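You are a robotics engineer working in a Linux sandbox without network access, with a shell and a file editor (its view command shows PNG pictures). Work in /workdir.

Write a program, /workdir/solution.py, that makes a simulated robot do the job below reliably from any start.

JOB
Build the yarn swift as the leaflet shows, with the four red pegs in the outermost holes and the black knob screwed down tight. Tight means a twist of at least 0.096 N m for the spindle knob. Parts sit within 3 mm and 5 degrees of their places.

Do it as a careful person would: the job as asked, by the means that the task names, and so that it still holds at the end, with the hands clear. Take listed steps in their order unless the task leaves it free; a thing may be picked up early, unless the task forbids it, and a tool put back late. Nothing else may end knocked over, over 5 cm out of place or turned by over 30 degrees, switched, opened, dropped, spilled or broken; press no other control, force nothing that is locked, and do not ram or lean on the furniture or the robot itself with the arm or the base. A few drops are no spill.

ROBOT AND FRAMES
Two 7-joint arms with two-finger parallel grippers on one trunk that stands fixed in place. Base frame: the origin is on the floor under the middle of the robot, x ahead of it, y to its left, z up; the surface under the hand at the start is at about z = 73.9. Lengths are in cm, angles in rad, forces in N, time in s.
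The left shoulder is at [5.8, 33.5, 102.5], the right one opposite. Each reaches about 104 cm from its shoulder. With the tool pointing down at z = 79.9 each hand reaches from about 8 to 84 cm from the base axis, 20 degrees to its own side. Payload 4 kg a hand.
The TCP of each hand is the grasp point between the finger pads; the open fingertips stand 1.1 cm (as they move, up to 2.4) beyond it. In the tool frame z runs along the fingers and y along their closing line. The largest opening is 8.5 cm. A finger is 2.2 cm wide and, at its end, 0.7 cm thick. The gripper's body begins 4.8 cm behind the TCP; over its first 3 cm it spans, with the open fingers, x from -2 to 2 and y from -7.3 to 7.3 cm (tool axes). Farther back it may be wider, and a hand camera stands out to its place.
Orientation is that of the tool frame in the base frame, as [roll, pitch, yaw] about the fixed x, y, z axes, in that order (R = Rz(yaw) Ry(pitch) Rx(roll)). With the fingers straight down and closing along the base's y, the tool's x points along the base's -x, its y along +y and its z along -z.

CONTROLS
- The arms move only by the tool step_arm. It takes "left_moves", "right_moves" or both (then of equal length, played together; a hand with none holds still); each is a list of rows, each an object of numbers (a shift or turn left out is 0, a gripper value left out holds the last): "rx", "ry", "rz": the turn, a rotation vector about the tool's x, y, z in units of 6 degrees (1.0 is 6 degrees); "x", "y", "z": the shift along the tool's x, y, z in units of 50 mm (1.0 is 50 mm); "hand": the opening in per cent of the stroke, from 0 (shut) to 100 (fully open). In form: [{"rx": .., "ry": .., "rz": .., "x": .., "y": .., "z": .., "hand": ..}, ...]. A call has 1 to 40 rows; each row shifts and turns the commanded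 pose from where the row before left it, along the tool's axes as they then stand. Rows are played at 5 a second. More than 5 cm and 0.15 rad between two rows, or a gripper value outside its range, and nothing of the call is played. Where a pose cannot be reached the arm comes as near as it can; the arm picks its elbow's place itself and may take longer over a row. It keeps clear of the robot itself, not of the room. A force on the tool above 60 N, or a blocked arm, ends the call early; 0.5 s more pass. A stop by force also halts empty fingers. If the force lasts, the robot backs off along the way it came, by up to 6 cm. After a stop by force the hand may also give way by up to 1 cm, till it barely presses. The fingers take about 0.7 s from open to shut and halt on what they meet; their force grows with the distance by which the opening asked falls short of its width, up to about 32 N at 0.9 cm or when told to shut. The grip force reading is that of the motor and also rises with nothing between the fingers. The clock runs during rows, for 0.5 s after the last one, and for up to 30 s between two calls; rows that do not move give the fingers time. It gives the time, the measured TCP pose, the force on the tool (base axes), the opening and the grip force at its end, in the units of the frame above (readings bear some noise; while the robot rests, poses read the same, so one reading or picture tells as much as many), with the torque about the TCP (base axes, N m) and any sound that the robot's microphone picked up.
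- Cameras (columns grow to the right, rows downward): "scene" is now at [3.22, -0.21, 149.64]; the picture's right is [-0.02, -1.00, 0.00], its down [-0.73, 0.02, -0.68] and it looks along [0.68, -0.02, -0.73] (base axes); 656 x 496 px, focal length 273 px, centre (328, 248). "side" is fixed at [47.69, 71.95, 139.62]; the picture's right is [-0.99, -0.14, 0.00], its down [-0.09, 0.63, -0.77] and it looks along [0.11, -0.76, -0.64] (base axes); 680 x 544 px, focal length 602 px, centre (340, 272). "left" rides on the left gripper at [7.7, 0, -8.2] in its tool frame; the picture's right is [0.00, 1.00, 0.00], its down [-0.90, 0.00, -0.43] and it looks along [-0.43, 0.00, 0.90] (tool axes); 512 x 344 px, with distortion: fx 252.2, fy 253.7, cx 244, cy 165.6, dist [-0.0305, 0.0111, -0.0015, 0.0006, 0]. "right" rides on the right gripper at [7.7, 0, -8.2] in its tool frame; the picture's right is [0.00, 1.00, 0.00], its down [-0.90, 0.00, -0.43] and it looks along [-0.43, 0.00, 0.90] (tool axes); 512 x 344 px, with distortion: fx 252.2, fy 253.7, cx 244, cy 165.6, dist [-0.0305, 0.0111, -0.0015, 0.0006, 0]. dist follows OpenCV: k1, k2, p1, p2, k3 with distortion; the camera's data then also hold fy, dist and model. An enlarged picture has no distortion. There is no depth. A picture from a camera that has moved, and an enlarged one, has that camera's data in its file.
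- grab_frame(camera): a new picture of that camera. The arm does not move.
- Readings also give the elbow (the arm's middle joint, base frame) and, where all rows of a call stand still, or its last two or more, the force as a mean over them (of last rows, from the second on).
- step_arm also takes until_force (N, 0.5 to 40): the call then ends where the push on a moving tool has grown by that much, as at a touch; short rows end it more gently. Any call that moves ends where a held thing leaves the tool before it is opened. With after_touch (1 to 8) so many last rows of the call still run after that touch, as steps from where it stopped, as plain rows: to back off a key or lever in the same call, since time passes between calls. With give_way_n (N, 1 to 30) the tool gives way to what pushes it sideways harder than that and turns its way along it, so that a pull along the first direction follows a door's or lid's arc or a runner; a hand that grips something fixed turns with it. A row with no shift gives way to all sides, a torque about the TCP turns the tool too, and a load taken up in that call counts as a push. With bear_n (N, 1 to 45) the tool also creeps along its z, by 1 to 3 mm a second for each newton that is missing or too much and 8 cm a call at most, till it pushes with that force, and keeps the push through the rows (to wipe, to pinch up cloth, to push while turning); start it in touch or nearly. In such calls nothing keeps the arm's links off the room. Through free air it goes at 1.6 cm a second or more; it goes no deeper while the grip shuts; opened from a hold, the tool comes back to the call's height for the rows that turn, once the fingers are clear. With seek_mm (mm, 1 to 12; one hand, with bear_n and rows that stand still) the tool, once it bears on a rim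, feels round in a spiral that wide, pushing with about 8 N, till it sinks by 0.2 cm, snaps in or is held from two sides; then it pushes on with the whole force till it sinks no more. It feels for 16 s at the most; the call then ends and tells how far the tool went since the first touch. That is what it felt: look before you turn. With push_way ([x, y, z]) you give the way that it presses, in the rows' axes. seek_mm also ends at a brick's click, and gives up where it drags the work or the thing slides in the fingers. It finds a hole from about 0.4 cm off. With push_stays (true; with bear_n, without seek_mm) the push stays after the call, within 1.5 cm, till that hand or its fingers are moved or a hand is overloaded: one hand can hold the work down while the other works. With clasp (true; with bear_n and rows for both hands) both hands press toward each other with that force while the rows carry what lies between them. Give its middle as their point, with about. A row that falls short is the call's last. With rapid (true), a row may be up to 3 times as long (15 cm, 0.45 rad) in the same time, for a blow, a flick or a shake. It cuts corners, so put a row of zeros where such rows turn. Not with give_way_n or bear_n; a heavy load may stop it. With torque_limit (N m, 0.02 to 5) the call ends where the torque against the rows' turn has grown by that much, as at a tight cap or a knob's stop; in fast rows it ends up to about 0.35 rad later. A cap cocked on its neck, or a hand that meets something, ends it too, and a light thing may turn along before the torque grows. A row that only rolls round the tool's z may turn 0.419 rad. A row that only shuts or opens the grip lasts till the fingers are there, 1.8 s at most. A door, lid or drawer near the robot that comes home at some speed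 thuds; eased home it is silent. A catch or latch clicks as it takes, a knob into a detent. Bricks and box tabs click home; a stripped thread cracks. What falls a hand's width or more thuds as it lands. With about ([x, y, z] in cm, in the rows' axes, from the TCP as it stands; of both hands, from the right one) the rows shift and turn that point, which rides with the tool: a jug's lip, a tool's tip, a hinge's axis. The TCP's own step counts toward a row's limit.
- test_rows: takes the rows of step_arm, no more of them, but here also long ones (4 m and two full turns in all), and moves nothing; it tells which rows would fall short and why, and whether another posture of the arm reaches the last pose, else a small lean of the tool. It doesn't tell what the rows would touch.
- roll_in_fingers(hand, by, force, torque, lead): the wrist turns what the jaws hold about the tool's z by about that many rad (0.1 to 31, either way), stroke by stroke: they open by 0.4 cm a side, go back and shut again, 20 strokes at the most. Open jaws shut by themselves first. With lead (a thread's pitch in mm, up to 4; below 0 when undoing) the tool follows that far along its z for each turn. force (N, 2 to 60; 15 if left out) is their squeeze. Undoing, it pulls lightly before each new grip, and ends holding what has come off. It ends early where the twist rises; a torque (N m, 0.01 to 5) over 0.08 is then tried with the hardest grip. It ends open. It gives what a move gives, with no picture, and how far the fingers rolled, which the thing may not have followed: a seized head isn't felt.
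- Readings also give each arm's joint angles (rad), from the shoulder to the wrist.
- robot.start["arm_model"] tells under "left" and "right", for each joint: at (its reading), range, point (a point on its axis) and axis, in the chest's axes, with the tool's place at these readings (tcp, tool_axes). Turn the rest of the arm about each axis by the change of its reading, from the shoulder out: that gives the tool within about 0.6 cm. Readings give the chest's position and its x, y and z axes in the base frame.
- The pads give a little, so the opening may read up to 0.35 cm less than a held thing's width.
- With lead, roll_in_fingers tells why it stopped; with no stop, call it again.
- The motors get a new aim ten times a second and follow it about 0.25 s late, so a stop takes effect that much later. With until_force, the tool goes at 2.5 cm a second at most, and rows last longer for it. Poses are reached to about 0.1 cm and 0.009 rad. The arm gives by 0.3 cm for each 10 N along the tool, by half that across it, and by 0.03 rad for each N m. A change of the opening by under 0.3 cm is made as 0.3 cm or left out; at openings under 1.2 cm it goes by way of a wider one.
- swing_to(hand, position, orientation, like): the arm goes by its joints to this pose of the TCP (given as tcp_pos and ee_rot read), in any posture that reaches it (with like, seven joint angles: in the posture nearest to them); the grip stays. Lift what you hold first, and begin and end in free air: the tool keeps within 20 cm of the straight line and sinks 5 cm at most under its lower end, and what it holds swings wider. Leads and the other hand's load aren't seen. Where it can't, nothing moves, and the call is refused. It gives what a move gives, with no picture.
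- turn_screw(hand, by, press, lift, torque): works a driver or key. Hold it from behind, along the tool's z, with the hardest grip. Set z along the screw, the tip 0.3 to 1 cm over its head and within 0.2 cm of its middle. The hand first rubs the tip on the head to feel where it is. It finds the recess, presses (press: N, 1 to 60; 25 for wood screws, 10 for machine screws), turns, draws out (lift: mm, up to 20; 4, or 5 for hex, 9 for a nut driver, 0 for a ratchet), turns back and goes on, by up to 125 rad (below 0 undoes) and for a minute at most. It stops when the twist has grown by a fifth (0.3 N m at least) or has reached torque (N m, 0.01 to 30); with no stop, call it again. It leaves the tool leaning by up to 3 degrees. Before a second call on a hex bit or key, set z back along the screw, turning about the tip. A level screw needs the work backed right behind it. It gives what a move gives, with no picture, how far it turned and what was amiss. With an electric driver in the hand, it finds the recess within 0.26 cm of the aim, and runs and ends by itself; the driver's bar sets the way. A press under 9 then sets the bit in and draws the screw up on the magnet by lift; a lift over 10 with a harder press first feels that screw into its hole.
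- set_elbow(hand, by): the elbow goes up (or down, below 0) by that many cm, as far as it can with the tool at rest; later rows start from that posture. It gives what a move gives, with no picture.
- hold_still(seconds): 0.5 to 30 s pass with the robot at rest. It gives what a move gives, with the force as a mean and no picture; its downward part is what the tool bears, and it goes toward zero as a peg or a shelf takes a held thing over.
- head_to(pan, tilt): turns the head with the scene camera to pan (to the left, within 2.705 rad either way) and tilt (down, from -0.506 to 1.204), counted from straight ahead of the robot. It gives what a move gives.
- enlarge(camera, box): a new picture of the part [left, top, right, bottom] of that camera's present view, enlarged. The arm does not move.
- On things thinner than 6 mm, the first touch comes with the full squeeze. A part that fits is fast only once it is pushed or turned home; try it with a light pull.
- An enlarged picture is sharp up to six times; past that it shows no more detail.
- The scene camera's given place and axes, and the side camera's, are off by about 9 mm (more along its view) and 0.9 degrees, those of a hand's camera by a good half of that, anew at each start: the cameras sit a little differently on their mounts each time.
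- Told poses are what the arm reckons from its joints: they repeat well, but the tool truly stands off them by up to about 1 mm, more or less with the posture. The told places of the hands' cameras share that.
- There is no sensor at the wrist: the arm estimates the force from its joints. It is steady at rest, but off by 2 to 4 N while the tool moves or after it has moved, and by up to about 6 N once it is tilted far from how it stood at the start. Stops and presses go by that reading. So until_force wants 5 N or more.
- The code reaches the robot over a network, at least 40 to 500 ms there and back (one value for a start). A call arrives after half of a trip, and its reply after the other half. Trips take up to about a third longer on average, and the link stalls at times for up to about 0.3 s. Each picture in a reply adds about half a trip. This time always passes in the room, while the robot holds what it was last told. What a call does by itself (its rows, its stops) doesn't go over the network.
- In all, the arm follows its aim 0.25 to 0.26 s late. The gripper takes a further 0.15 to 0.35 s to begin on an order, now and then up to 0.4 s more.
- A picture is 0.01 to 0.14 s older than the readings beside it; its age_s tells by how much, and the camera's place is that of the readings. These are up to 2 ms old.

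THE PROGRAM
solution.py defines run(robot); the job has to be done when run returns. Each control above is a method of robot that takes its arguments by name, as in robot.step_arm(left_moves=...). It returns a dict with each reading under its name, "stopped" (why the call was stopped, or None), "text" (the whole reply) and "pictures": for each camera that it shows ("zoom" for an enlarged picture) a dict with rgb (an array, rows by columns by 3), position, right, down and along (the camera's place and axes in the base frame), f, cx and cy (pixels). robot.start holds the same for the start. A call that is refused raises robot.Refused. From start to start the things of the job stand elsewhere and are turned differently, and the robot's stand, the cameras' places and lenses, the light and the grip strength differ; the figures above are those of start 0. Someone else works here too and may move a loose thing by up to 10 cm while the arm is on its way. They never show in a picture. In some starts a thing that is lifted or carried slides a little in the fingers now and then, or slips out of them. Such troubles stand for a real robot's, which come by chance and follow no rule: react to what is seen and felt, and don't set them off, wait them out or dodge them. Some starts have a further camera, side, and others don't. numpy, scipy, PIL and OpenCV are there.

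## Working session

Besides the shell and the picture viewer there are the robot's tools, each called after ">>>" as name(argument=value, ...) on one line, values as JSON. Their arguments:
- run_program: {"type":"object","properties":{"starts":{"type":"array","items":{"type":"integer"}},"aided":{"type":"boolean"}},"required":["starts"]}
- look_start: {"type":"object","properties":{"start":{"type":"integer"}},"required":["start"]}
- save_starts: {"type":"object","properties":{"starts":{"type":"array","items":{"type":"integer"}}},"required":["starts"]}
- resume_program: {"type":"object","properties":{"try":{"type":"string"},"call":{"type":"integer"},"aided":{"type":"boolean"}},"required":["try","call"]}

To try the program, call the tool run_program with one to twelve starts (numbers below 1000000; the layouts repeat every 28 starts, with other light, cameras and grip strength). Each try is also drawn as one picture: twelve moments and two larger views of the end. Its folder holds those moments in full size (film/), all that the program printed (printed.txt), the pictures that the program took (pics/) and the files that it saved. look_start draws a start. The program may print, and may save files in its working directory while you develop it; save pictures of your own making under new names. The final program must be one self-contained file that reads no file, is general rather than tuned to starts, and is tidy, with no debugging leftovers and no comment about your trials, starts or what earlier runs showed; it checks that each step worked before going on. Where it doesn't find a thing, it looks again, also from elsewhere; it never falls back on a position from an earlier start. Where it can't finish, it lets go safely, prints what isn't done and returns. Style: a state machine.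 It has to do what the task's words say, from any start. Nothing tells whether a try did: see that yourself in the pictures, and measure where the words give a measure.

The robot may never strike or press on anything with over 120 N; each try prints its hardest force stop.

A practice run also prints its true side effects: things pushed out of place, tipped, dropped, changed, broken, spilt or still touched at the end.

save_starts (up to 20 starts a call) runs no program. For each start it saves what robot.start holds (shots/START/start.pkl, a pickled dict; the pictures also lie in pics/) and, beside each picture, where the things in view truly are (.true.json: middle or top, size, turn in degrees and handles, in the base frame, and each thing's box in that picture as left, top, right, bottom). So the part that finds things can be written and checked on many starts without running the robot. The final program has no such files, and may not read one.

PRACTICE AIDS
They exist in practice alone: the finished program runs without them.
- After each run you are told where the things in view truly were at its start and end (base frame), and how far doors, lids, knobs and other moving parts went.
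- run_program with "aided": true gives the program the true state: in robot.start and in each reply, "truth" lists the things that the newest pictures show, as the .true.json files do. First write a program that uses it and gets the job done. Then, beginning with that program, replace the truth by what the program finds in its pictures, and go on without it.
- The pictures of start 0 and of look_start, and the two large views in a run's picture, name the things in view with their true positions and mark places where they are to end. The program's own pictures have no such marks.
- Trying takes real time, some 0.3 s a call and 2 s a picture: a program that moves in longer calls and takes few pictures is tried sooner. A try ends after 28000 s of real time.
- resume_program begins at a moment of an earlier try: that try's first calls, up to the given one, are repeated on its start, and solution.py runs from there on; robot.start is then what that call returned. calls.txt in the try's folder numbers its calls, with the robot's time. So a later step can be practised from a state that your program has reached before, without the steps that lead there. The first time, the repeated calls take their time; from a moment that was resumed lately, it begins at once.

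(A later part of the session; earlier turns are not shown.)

>>> run_program(starts=[12,15,30,0,1,3,4,6,9,10,18,19], aided=true)

```text
start 12: the program ran to its end; ended at 278 s after 157 calls; force stops 5, the hardest at 66 N; side effects: none; picture: runs/027_start12/film.png
truly, at the start (base frame, cm): swift foot middle [76.6, 15.4, 78.6], turned -82.0 degrees; bearing collar middle [76.8, -16.6, 75.9], turned -14.0 degrees; pale swift arm middle [56.1, 31.3, 76.0], turned -82.0 degrees; dark swift arm middle [67.5, -4.8, 76.0], turned -82.0 degrees; red swift peg middle [69.4, 49.3, 79.6], turned -82.0 degrees; red swift peg middle [75.1, 50.1, 79.6], turned -82.0 degrees; red swift peg middle [70.3, 43.6, 79.6], turned -82.0 degrees; red swift peg middle [76.0, 44.4, 79.6], turned -82.0 degrees; spindle knob middle [73.2, -10.5, 76.5], turned 112.0 degrees; green project tray middle [70.6, 14.5, 75.5], turned -82.0 degrees
truly, at the end (base frame, cm): swift foot middle [74.3, 21.5, 78.6], turned -82.0 degrees; bearing collar middle [76.9, -16.6, 75.9], turned -14.0 degrees; pale swift arm middle [56.1, 31.3, 76.0], turned -82.0 degrees; dark swift arm middle [67.5, -4.8, 76.0], turned -82.0 degrees; red swift peg middle [69.5, 49.3, 79.6], turned -82.0 degrees; red swift peg middle [75.2, 50.1, 79.6], turned -82.0 degrees; red swift peg middle [70.3, 43.6, 79.6], turned -82.0 degrees; red swift peg middle [76.0, 44.4, 79.6], turned -82.0 degrees; spindle knob middle [73.3, -10.5, 76.5], turned 112.0 degrees
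INJECTED DROP foot at [70.96 21.53 83.15] call 74
set_down: still held after the injected drop
set_down: the left arm fell short
set_down: the left arm fell short
set_down: the left arm was stopped: stopped in row 4 (left hand): the arm was blocked; the commanded pose is now the measured one
set_down: the left arm fell short
set_down: the left arm fell short
set_down: the left arm fell short
set_down: the left arm was stopped: stopped in row 3 (left hand): the force on the tool passed its limit at 66 N (the readings are from after the stop); the commanded pose is now the measured one
set_down: the left arm fell short
set_down: the left arm fell short
set_down: the left arm fell short
set_down: the left arm was stopped: stopped in row 2 (left hand): the force on the tool passed its limit at 66 N (the readings are from after the stop); the commanded pose is now the measured one
set_down: the left arm fell short
set_down: the left arm fell short
set_down: the left arm fell short
set_down: the left arm was stopped: stopped in row 3 (left hand): the force on the tool passed its limit at 65 N (the readings are from after the stop); the commanded pose is now the measured one
set_down: the left arm fell short
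set_down: the left arm fell short
set_down: the left arm fell short
set_down: the left arm was stopped: stopped in row 3 (left hand): the force on the tool passed its limit at 65 N (the readings are from after the stop); the commanded pose is now the measured one
set_down: the left arm fell short
set_down: the left arm fell short
set_down: the left arm fell short
set_down: the left arm was stopped: stopped in row 3 (left hand): the force on the tool passed its limit at 65 N (the readings are from after the stop); the commanded pose is now the measured one
set_down: the left arm fell short
set_down: the left arm fell short
Not done: seating the collar, seating the pale, seating the dark, seating the knob, seating the peg 1, seating the peg 2, seating the peg 3, seating the peg 4, tightening the knob

start 15: the program ran to its end; ended at 1726 s after 1345 calls; force stops 0; side effects: none; picture: runs/027_start15/film.png
truly, at the start (base frame, cm): swift foot middle [70.6, 18.6, 78.0], turned -77.0 degrees; bearing collar middle [80.9, -9.3, 75.3], turned -178.0 degrees; pale swift arm middle [49.1, 32.7, 75.4], turned -77.0 degrees; dark swift arm middle [63.1, -2.1, 75.4], turned -77.0 degrees; red swift peg middle [60.9, 51.4, 79.0], turned -77.0 degrees; red swift peg middle [66.5, 52.7, 79.0], turned -77.0 degrees; red swift peg middle [62.2, 45.8, 79.0], turned -77.0 degrees; red swift peg middle [67.7, 47.1, 79.0], turned -77.0 degrees; spindle knob middle [72.5, -17.4, 76.0], turned 130.0 degrees
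truly, at the end (base frame, cm): swift foot middle [68.0, 22.0, 78.0], turned -93.0 degrees; bearing collar middle [68.1, 22.0, 77.6], turned -142.0 degrees; pale swift arm middle [68.1, 22.0, 79.2], turned -48.0 degrees; dark swift arm middle [68.1, 22.0, 79.1], turned 42.0 degrees; red swift peg middle [82.2, 34.8, 83.0], turned -76.0 degrees; red swift peg middle [54.1, 9.3, 83.0], turned -77.0 degrees; red swift peg middle [55.6, 48.5, 76.5], turned -75.0 degrees; red swift peg middle [80.8, 7.9, 83.0], turned -76.0 degrees; spindle knob middle [68.0, 22.0, 81.6], turned 48.0 degrees
INJECTED DROP collar at [73.95  6.79 85.46] call 75
line_up: the collar is not in the hand
seat: the collar is not in the hand
INJECTED DROP pale at [61.92 25.11 86.51] call 189
line_up: the pale is not in the hand
INJECTED DROP knob at [70.22 16.55 86.1 ] call 372
line_up: the knob is not in the hand
fetch: no hand can take the knob where it is to go
line_up: the peg is not in the hand
verify: the dark is not seen clearly
fetch: the hand met something above the peg 4
fetch: the hand met something above the peg 4
fetch: the hand met something above the peg 4
fetch: the hand met something above the peg 4
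fetch: the hand met something above the peg 4
fetch: the hand met something above the peg 4
fetch: the hand met something above the peg 4
fetch: the hand met something above the peg 4
fetch: the hand met something above the peg 4
fetch: the hand met something above the peg 4
fetch: the hand met something above the peg 4
fetch: the hand met something above the peg 4
fetch: the hand met something above the peg 4
fetch: the hand met something above the peg 4
fetch: the hand met something above the peg 4
fetch: the hand met something above the peg 4
fetch: the hand met something above the peg 4
fetch: the hand met something above the peg 4
fetch: the hand met something above the peg 4
Not done: seating the peg 4

start 30: the simulator could not run this start; take another

start 0: the program ran to its end; ended at 1860 s after 1416 calls; force stops 0; side effects: wj peg1 on the floor; picture: runs/027_start0/film.png
truly, at the start (base frame, cm): swift foot middle [67.4, -1.4, 78.0], turned -96.0 degrees; bearing collar middle [60.8, -29.8, 75.3], turned -61.0 degrees; pale swift arm middle [50.0, 12.5, 75.4], turned 82.0 degrees; dark swift arm middle [53.6, -18.7, 75.4], turned -96.0 degrees; red swift peg middle [68.8, 33.0, 79.0], turned -96.0 degrees; red swift peg middle [74.5, 32.5, 79.0], turned -96.0 degrees; red swift peg middle [68.2, 27.3, 79.0], turned -96.0 degrees; red swift peg middle [73.9, 26.8, 79.0], turned -96.0 degrees; spindle knob middle [58.3, -34.7, 75.9], turned -104.0 degrees; green project tray middle [61.4, -0.8, 74.9], turned -96.0 degrees
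truly, at the end (base frame, cm): swift foot middle [61.5, 9.9, 78.0], turned -110.0 degrees; bearing collar middle [61.5, 9.9, 77.6], turned -85.0 degrees; pale swift arm middle [61.5, 9.9, 79.2], turned 105.0 degrees; dark swift arm middle [61.4, 9.9, 79.2], turned -165.0 degrees; red swift peg middle [24.5, -9.5, 0.8], turned 144.0 degrees; red swift peg middle [43.0, 4.9, 83.1], turned -95.0 degrees; red swift peg middle [79.8, 14.9, 83.1], turned -136.0 degrees; red swift peg middle [56.5, 28.3, 83.1], turned -96.0 degrees; spindle knob middle [61.5, 9.9, 81.6], turned 82.0 degrees
INJECTED DROP foot at [66.32  0.46 82.34] call 77
set_down: still held after the injected drop
set_down: the left arm fell short
set_down: the left arm fell short
INJECTED DROP collar at [61.14 -2.68 85.38] call 162
line_up: the collar is not in the hand
INJECTED DROP knob at [60.09 -9.94 86.45] call 414
line_up: the knob is not in the hand
set_down: the knob is not in the hand
line_up: the foot is not seen clearly
INJECTED DROP peg at [45.76 12.05 86.94] call 752
line_up: the peg is not in the hand
survey: not found: peg 2
fetch: the peg 3 is not where it was
survey: not found: peg 3
survey: not found: peg 3
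survey: not found: peg 3
survey: not found: peg 3
survey: not found: peg 3
survey: not found: peg 3
survey: not found: peg 3
survey: not found: peg 3
survey: not found: peg 3
survey: not found: peg 3
survey: not found: peg 3
survey: not found: peg 3
survey: not found: peg 3
survey: not found: peg 3
survey: not found: peg 3
survey: not found: peg 3
Not done: seating the peg 3

start 1: the program ran to its end; ended at 248 s after 160 calls; force stops 8, the hardest at 64 N; side effects: none; picture: runs/027_start1/film.png
truly, at the start (base frame, cm): swift foot middle [67.3, -11.6, 78.8], turned -98.0 degrees; bearing collar middle [64.5, -33.8, 76.0], turned -43.0 degrees; pale swift arm middle [53.0, 9.9, 76.1], turned 81.0 degrees; dark swift arm middle [52.9, -28.6, 76.1], turned -98.0 degrees; red swift peg middle [69.8, 23.1, 79.8], turned -98.0 degrees; red swift peg middle [75.6, 22.3, 79.8], turned -98.0 degrees; red swift peg middle [69.1, 17.3, 79.8], turned -98.0 degrees; red swift peg middle [74.8, 16.6, 79.8], turned -98.0 degrees; spindle knob middle [59.8, -44.3, 76.7], turned -79.0 degrees; green project tray middle [61.4, -10.8, 75.7], turned -98.0 degrees
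truly, at the end (base frame, cm): swift foot middle [66.1, -5.2, 78.8], turned -95.0 degrees; bearing collar middle [64.6, -33.8, 76.0], turned -43.0 degrees; pale swift arm middle [53.0, 10.0, 76.1], turned 81.0 degrees; dark swift arm middle [53.0, -28.6, 76.1], turned -98.0 degrees; red swift peg middle [69.9, 23.1, 79.8], turned -98.0 degrees; red swift peg middle [75.6, 22.3, 79.8], turned -98.0 degrees; red swift peg middle [69.1, 17.4, 79.8], turned -98.0 degrees; red swift peg middle [74.9, 16.6, 79.8], turned -98.0 degrees; spindle knob middle [59.8, -44.2, 76.7], turned -79.0 degrees
INJECTED DROP foot at [65.16 -5.58 83.25] call 78
set_down: still held after the injected drop
set_down: the right arm fell short
set_down: the right arm fell short
set_down: the right arm was stopped: stopped in row 3 (right hand): the force on the tool passed its limit at 64 N (the readings are from after the stop); the commanded pose is now the measured one
set_down: the right arm fell short
set_down: the right arm fell short
set_down: the right arm was stopped: stopped in row 2 (right hand): the force on the tool passed its limit at 64 N (the readings are from after the stop); the commanded pose is now the measured one
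set_down: the right arm fell short
set_down: the right arm fell short
set_down: the right arm was stopped: stopped in row 3 (right hand): the force on the tool passed its limit at 64 N (the readings are from after the stop); the commanded pose is now the measured one
set_down: the right arm fell short
set_down: the right arm fell short
set_down: the right arm was stopped: stopped in row 3 (right hand): the force on the tool passed its limit at 64 N (the readings are from after the stop); the commanded pose is now the measured one
set_down: the right arm fell short
set_down: the right arm fell short
set_down: the right arm was stopped: stopped in row 3 (right hand): the force on the tool passed its limit at 61 N (the readings are from after the stop); the commanded pose is now the measured one
set_down: the right arm fell short
set_down: the right arm fell short
set_down: the right arm was stopped: stopped in row 3 (right hand): the force on the tool passed its limit at 61 N (the readings are from after the stop); the commanded pose is now the measured one
set_down: the right arm fell short
set_down: the right arm fell short
set_down: the right arm was stopped: stopped in row 3 (right hand): the force on the tool passed its limit at 61 N (the readings are from after the stop); the commanded pose is now the measured one
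set_down: the right arm fell short
set_down: the right arm fell short
set_down: the right arm was stopped: stopped in row 3 (right hand): the force on the tool passed its limit at 62 N (the readings are from after the stop); the commanded pose is now the measured one
set_down: the right arm fell short
Not done: seating the collar, seating the pale, seating the dark, seating the knob, seating the peg 1, seating the peg 2, seating the peg 3, seating the peg 4, tightening the knob

start 3: the program ran to its end; ended at 1279 s after 1013 calls; force stops 0; side effects: none; picture: runs/027_start3/film.png
truly, at the start (base frame, cm): swift foot middle [62.7, -1.1, 78.6], turned -101.0 degrees; bearing collar middle [52.6, -25.6, 75.8], turned 77.0 degrees; pale swift arm middle [48.5, 20.9, 75.9], turned -101.0 degrees; dark swift arm middle [47.4, -17.5, 75.9], turned -101.0 degrees; red swift peg middle [67.2, 33.6, 79.6], turned -101.0 degrees; red swift peg middle [72.9, 32.5, 79.6], turned -101.0 degrees; red swift peg middle [66.1, 27.9, 79.6], turned -101.0 degrees; red swift peg middle [71.8, 26.8, 79.6], turned -101.0 degrees; spindle knob middle [61.8, -27.4, 76.5], turned 126.0 degrees; green project tray middle [56.8, 0.0, 75.5], turned -101.0 degrees
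truly, at the end (base frame, cm): swift foot middle [62.8, -1.1, 78.6], turned -103.0 degrees; bearing collar middle [62.8, -1.1, 78.1], turned 67.0 degrees; pale swift arm middle [62.8, -1.1, 79.8], turned -77.0 degrees; dark swift arm middle [62.7, -1.1, 79.7], turned -167.0 degrees; red swift peg middle [58.4, 17.8, 83.8], turned -43.0 degrees; red swift peg middle [67.2, -20.0, 83.8], turned -160.0 degrees; red swift peg middle [81.6, 3.2, 83.7], turned -101.0 degrees; red swift peg middle [43.8, -5.5, 83.7], turned -171.0 degrees; spindle knob middle [62.8, -1.1, 82.3], turned -1.0 degrees
verify: the collar is not seated
INJECTED DROP pale at [58.89  5.78 86.98] call 222
line_up: the pale is not in the hand
INJECTED DROP dark at [ 49.63 -16.64  87.28] call 325
line_up: the dark is not in the hand
fetch: the knob is not in the hand
INJECTED DROP peg at [73.54 17.57 89.87] call 573
line_up: the peg is not in the hand
set_down: the peg is not in the hand
The yarn swift is built.

start 4: the program ran to its end; ended at 1256 s after 675 calls; force stops 1, the hardest at 63 N; side effects: none; picture: runs/027_start4/film.png
truly, at the start (base frame, cm): swift foot middle [62.0, -11.8, 78.2], turned -93.0 degrees; bearing collar middle [58.3, -34.3, 75.5], turned 38.0 degrees; pale swift arm middle [45.4, 7.6, 75.6], turned -93.0 degrees; dark swift arm middle [49.1, -29.3, 75.6], turned -93.0 degrees; red swift peg middle [61.8, 22.1, 79.1], turned -93.0 degrees; red swift peg middle [67.4, 21.8, 79.1], turned -93.0 degrees; red swift peg middle [61.5, 16.5, 79.1], turned -93.0 degrees; red swift peg middle [67.1, 16.2, 79.1], turned -93.0 degrees; spindle knob middle [53.4, -46.6, 76.1], turned -179.0 degrees; green project tray middle [56.0, -11.4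, 75.1], turned -93.0 degrees
truly, at the end (base frame, cm): swift foot middle [53.9, 41.2, 78.5], turned -115.0 degrees; bearing collar middle [53.9, 41.2, 78.1], turned 52.0 degrees; pale swift arm middle [53.9, 41.2, 79.7], turned -8.0 degrees; dark swift arm middle [53.8, 41.2, 79.6], turned -98.0 degrees; red swift peg middle [59.5, 55.5, 79.1], turned -94.0 degrees; red swift peg middle [65.2, 55.2, 79.1], turned -90.0 degrees; red swift peg middle [49.9, 15.7, 75.6], turned -156.0 degrees; red swift peg middle [64.9, 49.6, 79.1], turned -98.0 degrees; spindle knob middle [53.8, 41.0, 82.1], turned 170.0 degrees
INJECTED DROP foot at [60.93 -9.7  82.46] call 78
set_down: still held after the injected drop
INJECTED DROP collar at [57.23 -0.27 85.58] call 157
line_up: the collar is not in the hand
line_up: the dark is not seen clearly
line_up: the dark is not seen clearly
set_down: the peg 2 is not where it was
survey: the pale is not seen clearly
survey: the pale is not seen clearly
survey: the pale is not seen clearly
survey: the pale is not seen clearly
survey: the pale is not seen clearly
survey: the pale is not seen clearly
survey: the pale is not seen clearly
survey: the pale is not seen clearly
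survey: the pale is not seen clearly
survey: the pale is not seen clearly
survey: the pale is not seen clearly
survey: the pale is not seen clearly
survey: the pale is not seen clearly
survey: the pale is not seen clearly
survey: the pale is not seen clearly
survey: the pale is not seen clearly
survey: the pale is not seen clearly
survey: the pale is not seen clearly
survey: the pale is not seen clearly
survey: the pale is not seen clearly
survey: the pale is not seen clearly
Not done: seating the peg 1, seating the peg 2, seating the peg 3, seating the peg 4

start 6: the program ran to its end; ended at 1174 s after 1029 calls; force stops 0; side effects: none; picture: runs/027_start6/film.png
truly, at the start (base frame, cm): swift foot middle [60.5, 17.3, 77.7], turned -87.0 degrees; bearing collar middle [64.7, -6.7, 74.9], turned 17.0 degrees; pale swift arm middle [41.4, 35.1, 75.0], turned -87.0 degrees; dark swift arm middle [49.6, -2.1, 75.0], turned -87.0 degrees; red swift peg middle [56.4, 51.9, 78.6], turned -87.0 degrees; red swift peg middle [62.2, 52.2, 78.6], turned -87.0 degrees; red swift peg middle [56.7, 46.1, 78.6], turned -87.0 degrees; red swift peg middle [62.5, 46.4, 78.6], turned -87.0 degrees; spindle knob middle [65.3, -12.8, 75.6], turned -110.0 degrees; green project tray middle [54.5, 17.0, 74.5], turned -87.0 degrees
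truly, at the end (base frame, cm): swift foot middle [60.6, 17.4, 77.7], turned -97.0 degrees; bearing collar middle [60.6, 17.5, 77.2], turned 4.0 degrees; pale swift arm middle [60.6, 17.4, 78.8], turned -36.0 degrees; dark swift arm middle [60.6, 17.4, 78.8], turned 53.0 degrees; red swift peg middle [45.0, 28.7, 82.8], turned -51.0 degrees; red swift peg middle [76.2, 6.1, 82.8], turned 147.0 degrees; red swift peg middle [72.2, 32.8, 82.8], turned -83.0 degrees; red swift peg middle [49.1, 1.9, 82.8], turned -153.0 degrees; spindle knob middle [60.6, 17.4, 81.3], turned 169.0 degrees
INJECTED DROP collar at [63.68 -1.71 85.11] call 79
line_up: the collar is not in the hand
INJECTED DROP peg at [51.54 35.43 86.73] call 506
line_up: the peg is not in the hand
INJECTED DROP peg at [67.64 16.33 86.66] call 701
line_up: the peg is not in the hand
line_up: the hand cannot set the peg 3 down
INJECTED DROP peg at [53.11 35.81 78.26] call 923
set_down: the peg is not in the hand
The yarn swift is built.

start 9: the program ran to its end; ended at 816 s after 782 calls; force stops 0; side effects: none; picture: runs/027_start9/film.png
truly, at the start (base frame, cm): swift foot middle [74.4, 14.7, 77.2], turned -86.0 degrees; bearing collar middle [73.7, -16.5, 74.4], turned 155.0 degrees; pale swift arm middle [55.2, 32.4, 74.5], turned -86.0 degrees; dark swift arm middle [63.6, -4.7, 74.5], turned -86.0 degrees; red swift peg middle [70.1, 49.2, 78.2], turned -86.0 degrees; red swift peg middle [75.9, 49.5, 78.2], turned -86.0 degrees; red swift peg middle [70.5, 43.4, 78.2], turned -86.0 degrees; red swift peg middle [76.2, 43.8, 78.2], turned -86.0 degrees; spindle knob middle [71.8, -10.6, 75.1], turned 107.0 degrees
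truly, at the end (base frame, cm): swift foot middle [68.4, 23.5, 77.2], turned -92.0 degrees; bearing collar middle [68.4, 23.5, 76.7], turned 158.0 degrees; pale swift arm middle [61.6, 25.5, 77.5], turned -65.0 degrees; dark swift arm middle [63.6, -4.7, 74.5], turned -86.0 degrees; red swift peg middle [70.1, 49.2, 78.2], turned -86.0 degrees; red swift peg middle [75.9, 49.5, 78.2], turned -86.0 degrees; red swift peg middle [70.5, 43.4, 78.2], turned -86.0 degrees; red swift peg middle [76.2, 43.8, 78.2], turned -86.0 degrees; spindle knob middle [71.8, -10.6, 75.1], turned 107.0 degrees
INJECTED DROP foot at [68.03 22.86 82.07] call 74
set_down: still held after the injected drop
set_down: the left arm fell short
INJECTED DROP collar at [69.91  6.26 84.59] call 124
line_up: the collar is not in the hand
INJECTED DROP pale at [62.56 29.33 85.77] call 225
line_up: the pale is not in the hand
survey: not found: pale
survey: not found: pale
push: there is no way to bring the pale to its seat
survey: not found: pale
survey: not found: pale
survey: not found: pale
survey: not found: pale
push: there is no way to bring the pale to its seat
survey: not found: pale
survey: not found: pale
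survey: not found: pale
survey: not found: pale
push: there is no way to bring the pale to its seat
survey: not found: pale
push: there is no way to bring the pale to its seat
survey: not found: pale
survey: not found: pale
push: there is no way to bring the pale to its seat
survey: not found: pale
survey: not found: pale
survey: not found: pale
survey: not found: pale
Not done: seating the pale, seating the dark, seating the knob, seating the peg 1, seating the peg 2, seating the peg 3, seating the peg 4, tightening the knob

start 10: the program ran to its end; ended at 410 s after 476 calls; force stops 0; side effects: none; picture: runs/027_start10/film.png
truly, at the start (base frame, cm): swift foot middle [70.5, -3.6, 78.0], turned -94.0 degrees; bearing collar middle [66.3, -39.3, 75.3], turned -164.0 degrees; pale swift arm middle [54.3, 15.9, 75.4], turned -94.0 degrees; dark swift arm middle [57.4, -20.8, 75.4], turned -94.0 degrees; red swift peg middle [70.8, 30.0, 78.9], turned -94.0 degrees; red swift peg middle [76.4, 29.6, 78.9], turned -94.0 degrees; red swift peg middle [70.4, 24.4, 78.9], turned -94.0 degrees; red swift peg middle [75.9, 24.0, 78.9], turned -94.0 degrees; spindle knob middle [72.4, -34.9, 75.9], turned 28.0 degrees; green project tray middle [64.5, -3.1, 75.0], turned -94.0 degrees
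truly, at the end (base frame, cm): swift foot middle [64.0, 9.0, 78.0], turned -81.0 degrees; bearing collar middle [64.0, 9.1, 77.5], turned -103.0 degrees; pale swift arm middle [55.4, 6.2, 76.6], turned -59.0 degrees; dark swift arm middle [57.5, -20.6, 75.4], turned -94.0 degrees; red swift peg middle [70.9, 30.2, 78.9], turned -94.0 degrees; red swift peg middle [76.5, 29.8, 78.9], turned -94.0 degrees; red swift peg middle [70.5, 24.6, 78.9], turned -94.0 degrees; red swift peg middle [76.0, 24.2, 78.9], turned -94.0 degrees; spindle knob middle [72.5, -34.8, 75.9], turned 29.0 degrees
INJECTED DROP foot at [69.5  -1.73 82.83] call 78
set_down: still held after the injected drop
set_down: the right arm fell short
set_down: the hand cannot set the foot down
INJECTED DROP pale at [62.59 12.03 86.21] call 238
line_up: the pale is not in the hand
verify: the pale is not seated
push: there is no way to bring the pale to its seat
push: there is no way to bring the pale to its seat
push: there is no way to bring the pale to its seat
push: there is no way to bring the pale to its seat
push: there is no way to bring the pale to its seat
push: there is no way to bring the pale to its seat
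push: there is no way to bring the pale to its seat
push: there is no way to bring the pale to its seat
push: there is no way to bring the pale to its seat
push: there is no way to bring the pale to its seat
push: there is no way to bring the pale to its seat
push: there is no way to bring the pale to its seat
push: there is no way to bring the pale to its seat
push: there is no way to bring the pale to its seat
push: there is no way to bring the pale to its seat
push: there is no way to bring the pale to its seat
push: there is no way to bring the pale to its seat
push: there is no way to bring the pale to its seat
push: there is no way to bring the pale to its seat
push: there is no way to bring the pale to its seat
push: there is no way to bring the pale to its seat
Not done: seating the pale, seating the dark, seating the knob, seating the peg 1, seating the peg 2, seating the peg 3, seating the peg 4, tightening the knob

start 18: the program ran to its end; ended at 1187 s after 897 calls; force stops 0; side effects: none; picture: runs/027_start18/film.png
truly, at the start (base frame, cm): swift foot middle [70.7, 16.8, 77.3], turned -78.0 degrees; bearing collar middle [77.2, -4.8, 74.6], turned -54.0 degrees; pale swift arm middle [49.1, 31.2, 74.7], turned -78.0 degrees; dark swift arm middle [63.0, -4.0, 74.7], turned -78.0 degrees; red swift peg middle [61.2, 50.0, 78.3], turned -78.0 degrees; red swift peg middle [66.8, 51.2, 78.3], turned -78.0 degrees; red swift peg middle [62.4, 44.4, 78.3], turned -78.0 degrees; red swift peg middle [68.0, 45.6, 78.3], turned -78.0 degrees; spindle knob middle [80.7, -11.5, 75.2], turned -160.0 degrees; green project tray middle [64.8, 15.5, 74.2], turned -78.0 degrees
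truly, at the end (base frame, cm): swift foot middle [70.6, 16.8, 77.3], turned -78.0 degrees; bearing collar middle [70.6, 16.8, 76.9], turned -28.0 degrees; pale swift arm middle [70.6, 16.7, 78.5], turned -4.0 degrees; dark swift arm middle [70.6, 16.7, 78.5], turned 86.0 degrees; red swift peg middle [51.6, 18.2, 82.4], turned 132.0 degrees; red swift peg middle [69.1, -2.3, 82.4], turned -50.0 degrees; red swift peg middle [72.1, 35.8, 82.4], turned -49.0 degrees; red swift peg middle [89.7, 15.3, 82.4], turned -48.0 degrees; spindle knob middle [70.6, 16.8, 80.9], turned -124.0 degrees
verify: the peg 1 is not seated
The yarn swift is built.

start 19: the program ran to its end; ended at 203 s after 159 calls; force stops 5, the hardest at 65 N; side effects: none; picture: runs/027_start19/film.png
truly, at the start (base frame, cm): swift foot middle [71.6, 10.6, 79.0], turned -81.0 degrees; bearing collar middle [80.5, -22.4, 76.1], turned -111.0 degrees; pale swift arm middle [50.5, 26.6, 76.2], turned -81.0 degrees; dark swift arm middle [62.8, -10.2, 76.2], turned -81.0 degrees; red swift peg middle [63.9, 45.2, 80.0], turned -81.0 degrees; red swift peg middle [69.8, 46.1, 80.0], turned -81.0 degrees; red swift peg middle [64.9, 39.4, 80.0], turned -81.0 degrees; red swift peg middle [70.7, 40.3, 80.0], turned -81.0 degrees; spindle knob middle [58.3, -14.4, 76.8], turned 78.0 degrees
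truly, at the end (base frame, cm): swift foot middle [68.6, 16.1, 79.0], turned -82.0 degrees; bearing collar middle [80.6, -22.3, 76.1], turned -111.0 degrees; pale swift arm middle [50.6, 26.6, 76.2], turned -81.0 degrees; dark swift arm middle [62.8, -10.2, 76.2], turned -81.0 degrees; red swift peg middle [64.0, 45.2, 80.0], turned -81.0 degrees; red swift peg middle [69.8, 46.2, 80.0], turned -81.0 degrees; red swift peg middle [64.9, 39.4, 80.0], turned -81.0 degrees; red swift peg middle [70.7, 40.4, 80.0], turned -81.0 degrees; spindle knob middle [58.3, -14.4, 76.8], turned 78.0 degrees
INJECTED DROP foot at [68.63 13.86 83.78] call 76
set_down: still held after the injected drop
set_down: the left arm fell short
set_down: the left arm was stopped: stopped in row 4 (left hand): the arm was blocked; the commanded pose is now the measured one
set_down: the left arm fell short
set_down: the left arm fell short
set_down: the left arm fell short
set_down: the left arm was stopped: stopped in row 3 (left hand): the force on the tool passed its limit at 61 N (the readings are from after the stop); the commanded pose is now the measured one
set_down: the left arm fell short
set_down: the left arm fell short
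set_down: the left arm fell short
set_down: the left arm was stopped: stopped in row 3 (left hand): the force on the tool passed its limit at 63 N (the readings are from after the stop); the commanded pose is now the measured one
set_down: the left arm fell short
set_down: the left arm fell short
set_down: the left arm fell short
set_down: the left arm was stopped: stopped in row 2 (left hand): the force on the tool passed its limit at 64 N (the readings are from after the stop); the commanded pose is now the measured one
set_down: the left arm fell short
set_down: the left arm fell short
set_down: the left arm fell short
set_down: the left arm was stopped: stopped in row 2 (left hand): the force on the tool passed its limit at 65 N (the readings are from after the stop); the commanded pose is now the measured one
set_down: the left arm fell short
set_down: the left arm fell short
set_down: the left arm fell short
set_down: the left arm was stopped: stopped in row 2 (left hand): the force on the tool passed its limit at 65 N (the readings are from after the stop); the commanded pose is now the measured one
set_down: the left arm fell short
set_down: the left arm fell short
set_down: the left arm fell short
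Not done: seating the collar, seating the pale, seating the dark, seating the knob, seating the peg 1, seating the peg 2, seating the peg 3, seating the peg 4, tightening the knob
```

```bash
cd /workdir && grep -v " way \[" runs/027_start4/trace.txt | sed -n '/TIGHTEN/,$p' | cut -c1-230 | head -90
```

```text
[464] t=696.5 TIGHTEN knob right
   [468] #176 tighten l foot q0.99 moved [ 0.01 -0.02 -0.06] err [-0.07  0.02 -0.01] tilt 0.2/0
   [470] roll_in_fingers t=781.1  ['fingers rolled: 15.882'] [56.99, 2.14, 84.59] [0.1, 0.5, 1.6] 4.39
   [471] roll_in_fingers t=843.3  ['fingers rolled: 12.566'] [57.13, 2.1, 84.6] [0.7, 1.0, 2.6] 4.32
   [472] roll_in_fingers t=905.0  ['fingers rolled: 12.392'] [57.14, 2.09, 84.57] [-1.0, 1.6, 2.4] 4.44
   [473] roll_in_fingers t=944.5 the twist at the wrist rose to the torque asked for ['fingers rolled: 3.979'] [57.26, 2.22, 84.56] [0.3, 0.8, 2.7] 4.44
   [480] #177 __init__ r foot q0.71 moved [0.14 0.11 0.06] err [-0.03 -0.07  0.05] tilt 0.2/0
   watcher 38 cm, 12 deg
   [481] #178 height_of r knob q0.92 moved [-0.02 -0.02 -0.82] err [-0.06 -0.09  0.1 ] tilt 0.0/0
   => height over seat -0.82
[481] t=954.5 SURVEY knob left
   [489] #179 confirm s foot q0.55 moved [0.17 0.15 0.01] err [-0.   -0.03 -0.  ] tilt 0.2/0
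   [497] #184 identify l foot q0.77 moved [ 0.1   0.35 -0.01] err [-0.05 -0.08 -0.05] tilt 0.0/0
[497] t=979.9 CHOOSE knob left
   [498] test_rows: right hand would fall short: row 6, 7, 8, 9, 10, 11, 12 (row 6: the arm would meet the other arm; short by 10.3 cm and 0.14 rad; a
   [499] test_rows: right hand would fall short: row 6, 7, 8, 9, 10, 11, 12 (row 6: the arm would meet the other arm; short by 9.9 cm and 0.157 rad; a
   [500] test_rows: right hand would fall short: row 6, 7, 8, 9, 10 (row 6: the arm would meet the other arm; short by 9.5 cm and 0.122 rad; another p
   [501] test_rows: right hand would fall short: row 6, 7, 8, 9, 10 (row 6: the arm would meet the other arm; short by 8.9 cm and 0.14 rad; another po
[502] t=979.9 FETCH peg 1 left
   [503] test_rows: right hand would fall short: row 6, 7, 8, 9, 10, 11, 12 (row 6: the arm would meet the other arm; short by 10.3 cm and 0.14 rad; a
   [504] test_rows: right hand would fall short: row 6, 7, 8, 9, 10, 11, 12 (row 6: the arm would meet the other arm; short by 9.9 cm and 0.157 rad; a
   [505] test_rows: right hand would fall short: row 6, 7, 8, 9, 10 (row 6: the arm would meet the other arm; short by 9.5 cm and 0.122 rad; another p
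   [506] test_rows: right hand would fall short: row 6, 7, 8, 9, 10 (row 6: the arm would meet the other arm; short by 8.9 cm and 0.14 rad; another po
   grasp left [62.23 17.07 79.55] h46 l-15
   [511] #185 sight l peg q0.91 moved [-0.19 -0.06  0.12] err [-0.06 -0.03  0.03] tilt 0.0/0
[513] t=1000.7 LINE_UP peg 1 left
   placing [ 65.03 -14.7   83.64] h-1 l-15
   [522] #186 __init__ r dark q0.25 moved [-0.1  -0.16  0.03] err [-0.05 -0.14  0.02] tilt 0.4/0 dyaw 29.3
line_up: the dark is not seen clearly
[522] t=1018.2 RECOVER peg 1 left
[526] t=1029.4 SET_DOWN peg 1 left spot [ 58.84 -17.53  74.82] axis [0. 0. 1.]
   placing [ 58.74 -17.43  79.54] h4 l-15
   [531] #187 <genexpr> l peg q0.82 moved [-0.05  0.04  0.01] err [-0.06 -0.01 -0.02] tilt 0.3/0
   placing [ 58.73 -17.46  79.58] h4 l-15
   [538] #188 sight l peg q0.89 moved [-0.06  0.01 -0.38] err [-0.13  0.03 -0.18] tilt 0.4/0
[538] t=1044.9 SURVEY peg 1 left spot [ 58.84 -17.53  74.82] axis [0. 0. 1.]
   [543] #189 confirm s foot q0.52 moved [ 0.06  0.05 -0.  ] err [ 0.01 -0.03 -0.05] tilt 0.0/0
[551] t=1063.8 CHOOSE peg 1 left spot [ 58.84 -17.53  74.82] axis [0. 0. 1.]
[552] t=1063.8 FETCH peg 2 left
   grasp left [ 58.72 -17.53  79.47] h4 l-15
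   [557] #195 sight l peg q0.93 moved [-0.05  0.03 -0.24] err [-0.14  0.02 -0.2 ] tilt 0.4/0
[559] t=1081.5 LINE_UP peg 2 left
   placing [56.57 38.17 83.99] h-35 l-15
   [568] #196 __init__ r dark q0.30 moved [ 0.05  0.03 -0.06] err [ 11.15 -20.35   0.25] tilt 0.6/0 dyaw 32.2
line_up: the dark is not seen clearly
[568] t=1101.4 RECOVER peg 2 left
[572] t=1112.7 SET_DOWN peg 2 left spot [49.3  22.15 74.82] axis [0. 0. 1.]
   placing [49.26 22.19 79.57] h-36 l-15
   [577] #197 <genexpr> l peg q0.89 moved [ 0.02 -0.07 -0.02] err [-0.06  0.05 -0.  ] tilt 1.7/2
   placing [49.22 22.26 79.57] h-46 l-17
   [581] step_arm t=1124.9 stopped in row 3 (left hand): the force on the tool passed its limit at 63 N (the readings [] [49.47, 21.81, 81.4] [-1.4, 0.4, 5.6] 1.6
   [585] #198 sight l peg q0.29 moved [1.24 0.34 0.22] err [0.89 6.33 5.49] tilt 0.9/90
set_down: the peg 2 is not where it was
[588] t=1129.7 RECOVER peg 2 left spot [49.3  22.15 74.82] axis [0. 0. 1.]
[589] t=1136.8 SURVEY peg 2 left spot [49.3  22.15 74.82] axis [0. 0. 1.]
   [594] #211 confirm s foot q0.12 moved [-0.43 -0.15 -0.09] err [ 10.26 -20.24  -0.11] tilt 0.0/3
   [595] #212 sighting s pale q0.19 moved [-0.01  0.07 -0.04] err [ 10.69 -20.01  -0.13] tilt 0.9/3 dyaw 35.0
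   [595] #213 sighting s pale q0.22 moved [ 0.39 -0.36  0.15] err [ 11.09 -20.45   0.07] tilt 1.2/3 dyaw 2.8
   [595] #214 sighting s pale q0.21 moved [ 0.39 -0.32  0.18] err [ 11.09 -20.41   0.09] tilt 1.1/3 dyaw 2.9
survey: the pale is not seen clearly
[595] t=1143.1 RECOVER peg 2 left spot [49.3  22.15 74.82] axis [0. 0. 1.]
[596] t=1148.6 SURVEY peg 2 left spot [49.3  22.15 74.82] axis [0. 0. 1.]
   [598] #215 confirm s foot q0.14 moved [ 0.73 -0.01  0.11] err [ 11.43 -20.09   0.09] tilt 0.0/3
   [599] #216 sighting s pale q0.14 moved [ 0.05 -0.07  0.03] err [ 10.75 -20.16  -0.06] tilt 0.0/3 dyaw 4.8
   [599] #217 sighting s pale q0.19 moved [ 0.37 -0.27  0.17] err [ 11.06 -20.36   0.08] tilt 1.2/3 dyaw 3.4
   [599] #218 sighting s pale q0.14 moved [ 0.05 -0.07  0.03] err [ 10.75 -20.16  -0.06] tilt 0.0/3 dyaw 4.8
survey: the pale is not seen clearly
[599] t=1148.6 RECOVER peg 2 left spot [49.3  22.15 74.82] axis [0. 0. 1.]
[600] t=1154.1 SURVEY peg 2 left spot [49.3  22.15 74.82] axis [0. 0. 1.]
   [602] #219 confirm s foot q0.11 moved [ 0.74 -0.23  0.1 ] err [ 11.44 -20.32   0.08] tilt 0.0/3
   [603] #220 sighting s pale q0.14 moved [ 0.06 -0.04  0.03] err [ 10.76 -20.12  -0.06] tilt 0.1/3 dyaw 4.6
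   [603] #221 sighting s pale q0.19 moved [ 0.34 -0.04  0.22] err [ 11.03 -20.13   0.13] tilt 1.5/3 dyaw 4.3
   [603] #222 sighting s pale q0.14 moved [ 0.06 -0.04  0.03] err [ 10.76 -20.12  -0.06] tilt 0.1/3 dyaw 4.6
survey: the pale is not seen clearly
[603] t=1154.1 RECOVER peg 2 left spot [49.3  22.15 74.82] axis [0. 0. 1.]
[604] t=1159.7 SURVEY peg 2 left spot [49.3  22.15 74.82] axis [0. 0. 1.]
   [606] #223 confirm s foot q0.11 moved [-0.22  0.09 -0.01] err [ 10.48 -20.    -0.03] tilt 0.0/3
   [607] #224 sighting s pale q0.21 moved [ 0.35 -0.21  0.18] err [ 11.05 -20.3    0.09] tilt 1.5/3 dyaw 3.8
   [607] #225 sighting s pale q0.21 moved [ 0.38 -0.31  0.15] err [ 11.08 -20.4    0.06] tilt 1.5/3 dyaw 3.2
   [607] #226 sighting s pale q0.21 moved [ 0.35 -0.21  0.18] err [ 11.05 -20.3    0.09] tilt 1.5/3 dyaw 3.8
survey: the pale is not seen clearly
[607] t=1159.7 RECOVER peg 2 left spot [49.3  22.15 74.82] axis [0. 0. 1.]
[608] t=1165.2 SURVEY peg 2 left spot [49.3  22.15 74.82] axis [0. 0. 1.]
   [610] #227 confirm s foot q0.11 moved [-0.12  0.24 -0.01] err [ 10.58 -19.85  -0.03] tilt 0.0/3
   [611] #228 sighting s pale q0.19 moved [ 0.35 -0.1   0.21] err [ 11.05 -20.19   0.12] tilt 1.5/3 dyaw 4.2
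   [611] #229 sighting s pale q0.21 moved [ 0.37 -0.32  0.17] err [ 11.07 -20.41   0.08] tilt 1.3/3 dyaw 3.1
   [611] #230 sighting s pale q0.19 moved [ 0.35 -0.1   0.21] err [ 11.05 -20.19   0.12] tilt 1.5/3 dyaw 4.2
survey: the pale is not seen clearly
[611] t=1165.2 RECOVER peg 2 left spot [49.3  22.15 74.82] axis [0. 0. 1.]
[612] t=1170.7 SURVEY peg 2 left spot [49.3  22.15 74.82] axis [0. 0. 1.]
```

View /workdir/runs/027_start4/film.png

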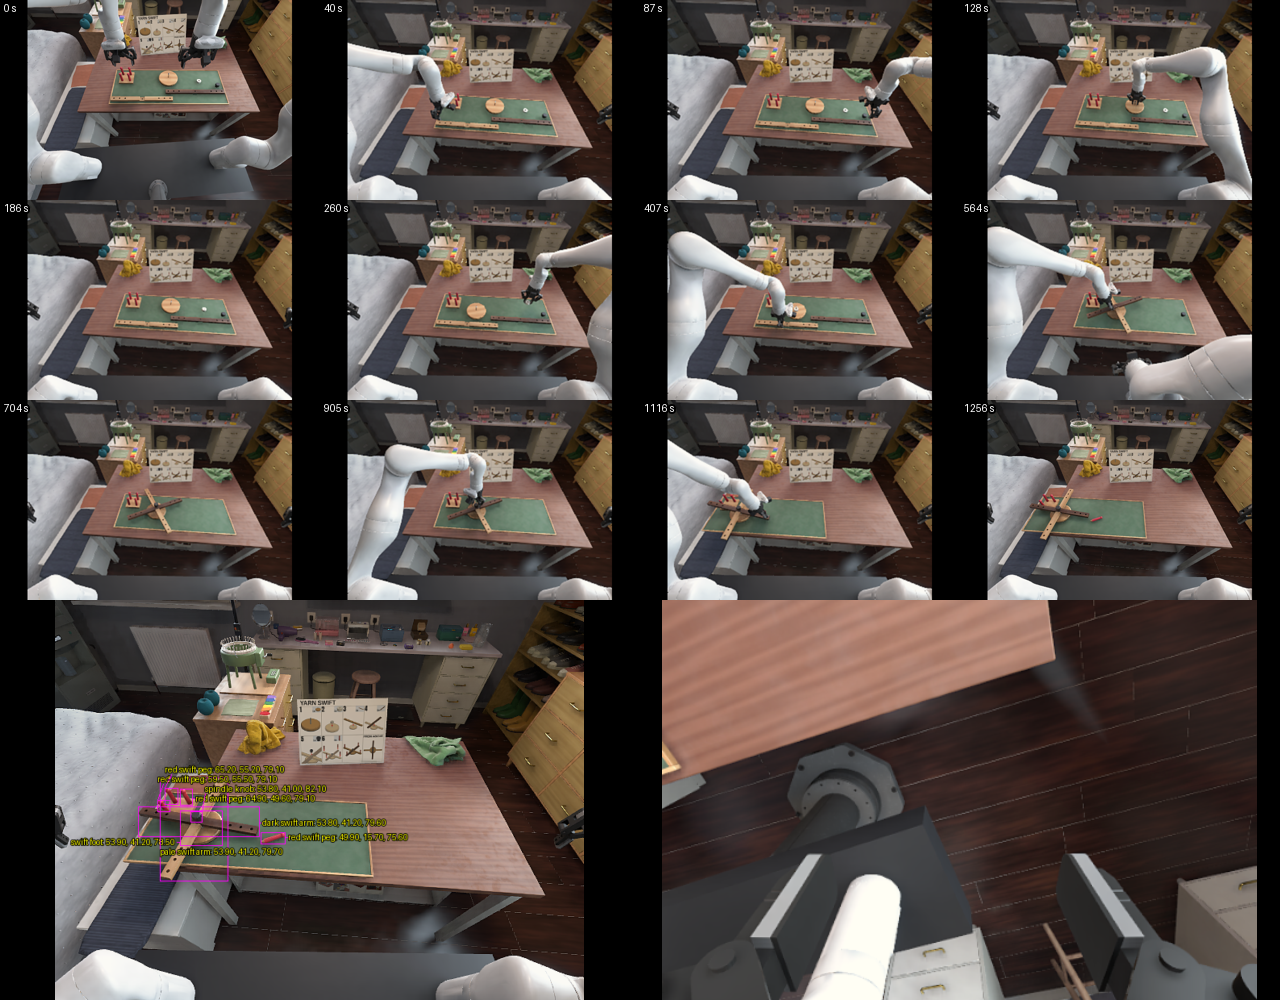

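```bash
cd /workdir; sed -n '/FETCH foot/,$p' runs/027_start12/trace.txt | cut -c1-230 | head -36; echo; sed -n '/FETCH foot/,$p' runs/027_start10/trace.txt | cut -c1-230 | head -40
```

```text
[62] t=100.2 FETCH foot left spot [68.07 24.93 75.06] axis [0. 0. 1.]
   grasp left [76.49 15.4  80.47] h24 l-8
   [67] #49 sight l foot q0.99 moved [ 0.04 -0.01  0.04] err [-0.02 -0.    0.01] tilt 0.0/0
[69] t=131.1 SET_DOWN foot left spot [68.07 24.93 75.06] axis [0. 0. 1.]
   placing [68.09 24.94 80.5 ] h18 l-8
INJECTED DROP foot at [70.96 21.53 83.15] call 74
set_down: still held after the injected drop
[74] t=141.7 RECOVER foot left spot [68.07 24.93 75.06] axis [0. 0. 1.]
[75] t=144.2 SET_DOWN foot left spot [73.17 21.12 75.06] axis [0. 0. 1.]
   placing [73.19 21.13 80.5 ] h20 l-8
set_down: the left arm fell short
[78] t=148.2 RECOVER foot left spot [73.17 21.12 75.06] axis [0. 0. 1.]
[79] t=150.7 SET_DOWN foot left spot [73.17 21.12 75.06] axis [0. 0. 1.]
   placing [73.19 21.13 80.5 ] h20 l-8
set_down: the left arm fell short
[81] t=153.0 RECOVER foot left spot [73.17 21.12 75.06] axis [0. 0. 1.]
[82] t=155.4 SET_DOWN foot left spot [73.17 21.12 75.06] axis [0. 0. 1.]
   placing [73.19 21.13 80.5 ] h20 l-8
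   [84] step_arm t=158.2 stopped in row 4 (left hand): the arm was blocked; the commanded pose is now the measured  [] [73.4, 21.44, 82.98] [-3.1, -1.4, -1.2] 0.72
set_down: the left arm was stopped: stopped in row 4 (left hand): the arm was blocked; the commanded pose is now the measured one
[84] t=158.2 RECOVER foot left spot [73.17 21.12 75.06] axis [0. 0. 1.]
[85] t=160.7 SET_DOWN foot left spot [73.17 21.12 75.06] axis [0. 0. 1.]
   placing [73.19 21.13 80.5 ] h20 l-8
set_down: the left arm fell short
[87] t=163.0 RECOVER foot left spot [73.17 21.12 75.06] axis [0. 0. 1.]
[88] t=165.5 SET_DOWN foot left spot [73.17 21.12 75.06] axis [0. 0. 1.]
   placing [73.19 21.13 80.5 ] h20 l-8
set_down: the left arm fell short
[90] t=167.7 RECOVER foot left spot [73.17 21.12 75.06] axis [0. 0. 1.]
[91] t=170.2 SET_DOWN foot left spot [73.17 21.12 75.06] axis [0. 0. 1.]
   placing [73.19 21.13 80.5 ] h20 l-8
set_down: the left arm fell short
[93] t=172.5 RECOVER foot left spot [73.17 21.12 75.06] axis [0. 0. 1.]
[94] t=175.0 SET_DOWN foot left spot [73.17 21.12 75.06] axis [0. 0. 1.]
   placing [73.19 21.13 80.5 ] h20 l-8
   [96] step_arm t=176.9 stopped in row 3 (left hand): the force on the tool passed its limit at 66 N (the readings [] [73.38, 21.43, 82.95] [-2.8, -2.0, -0.2] 0.77

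[65] t=78.8 FETCH foot left spot [63.96  9.02 74.56] axis [0. 0. 1.]
   grasp right [70.41 -3.56 79.87] h-35 l-8
   [71] #49 sight r foot q0.99 moved [-0.01  0.02  0.  ] err [-0.04  0.05 -0.04] tilt 0.0/0
[73] t=99.8 SET_DOWN foot right spot [63.96  9.02 74.56] axis [0. 0. 1.]
   placing [63.92  9.01 79.97] h-36 l-8
INJECTED DROP foot at [69.5  -1.73 82.83] call 78
set_down: still held after the injected drop
[78] t=107.7 RECOVER foot right spot [63.96  9.02 74.56] axis [0. 0. 1.]
[79] t=109.8 SET_DOWN foot right spot [70.79 -0.49 74.56] axis [0. 0. 1.]
   placing [70.76 -0.51 79.97] h-27 l-8
   [84] #50 <genexpr> r foot q0.36 moved [ 0.08 -0.   -0.21] err [0.13 0.01 2.11] tilt 6.4/0
   [84] #51 <genexpr> r foot q0.99 moved [-0.04  0.04 -2.38] err [ 0.02  0.06 -0.05] tilt 0.2/0
   placing [70.8  -0.48 82.33] h-27 l-9
set_down: the right arm fell short
[87] t=117.8 RECOVER foot right spot [70.79 -0.49 74.56] axis [0. 0. 1.]
[88] t=119.8 SET_DOWN foot right spot [70.79 -0.49 74.56] axis [0. 0. 1.]
   placing [70.8  -0.48 82.33] h-27 l-9
   [94] #52 <genexpr> r foot q0.99 moved [ 0.07  0.05 -0.02] err [-0.    0.03  0.01] tilt 0.9/1
set_down: the hand cannot set the foot down
[94] t=125.7 RECOVER foot right spot [70.79 -0.49 74.56] axis [0. 0. 1.]
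[95] t=128.3 SET_DOWN foot right spot [70.58 -3.48 74.56] axis [0. 0. 1.]
   placing [70.62 -3.46 82.34] h-25 l-8
   [99] #53 <genexpr> r foot q0.99 moved [0.03 0.04 0.02] err [-0.03 -0.01 -0.01] tilt 0.5/0
   placing [70.62 -3.46 82.33] h-25 l-8
   [107] #54 sight r foot q0.98 moved [ 0.06  0.09 -0.02] err [-0.05  0.04 -0.06] tilt 0.7/0
[107] t=139.1 SURVEY foot right spot [70.58 -3.48 74.56] axis [0. 0. 1.]
[120] t=145.9 CHOOSE foot right spot [70.58 -3.48 74.56] axis [0. 0. 1.]
[120] t=145.9 FETCH foot right spot [63.96  9.02 74.56] axis [0. 0. 1.]
   grasp right [70.59 -3.33 79.87] h-35 l-8
   [125] #64 sight r foot q0.99 moved [0. 0. 0.] err [-0.05  0.04 -0.04] tilt 0.7/0
[127] t=161.1 SET_DOWN foot right spot [63.96  9.02 74.56] axis [0. 0. 1.]
   placing [63.93  9.04 79.94] h-36 l-8
   [134] #65 <genexpr> r foot q1.00 moved [ 0.02  0.06 -0.01] err [ 0.03  0.08 -0.04] tilt 0.5/0
   placing [63.95  9.04 79.93] h-36 l-8
   [141] #66 sight r foot q0.98 moved [0.01 0.09 0.02] err [ 0.01  0.09 -0.03] tilt 0.6/0
[141] t=178.8 SURVEY foot right spot [63.96  9.02 74.56] axis [0. 0. 1.]
[154] t=186.0 CHOOSE foot right spot [63.96  9.02 74.56] axis [0. 0. 1.]
[155] t=186.0 FETCH collar right
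   grasp right [ 66.06 -39.2   77.2 ] h-14 l-8
   [160] #76 sight r collar q0.92 moved [ 0.05  0.19 -0.13] err [-0.03  0.   -0.14] tilt 0.0/0
```

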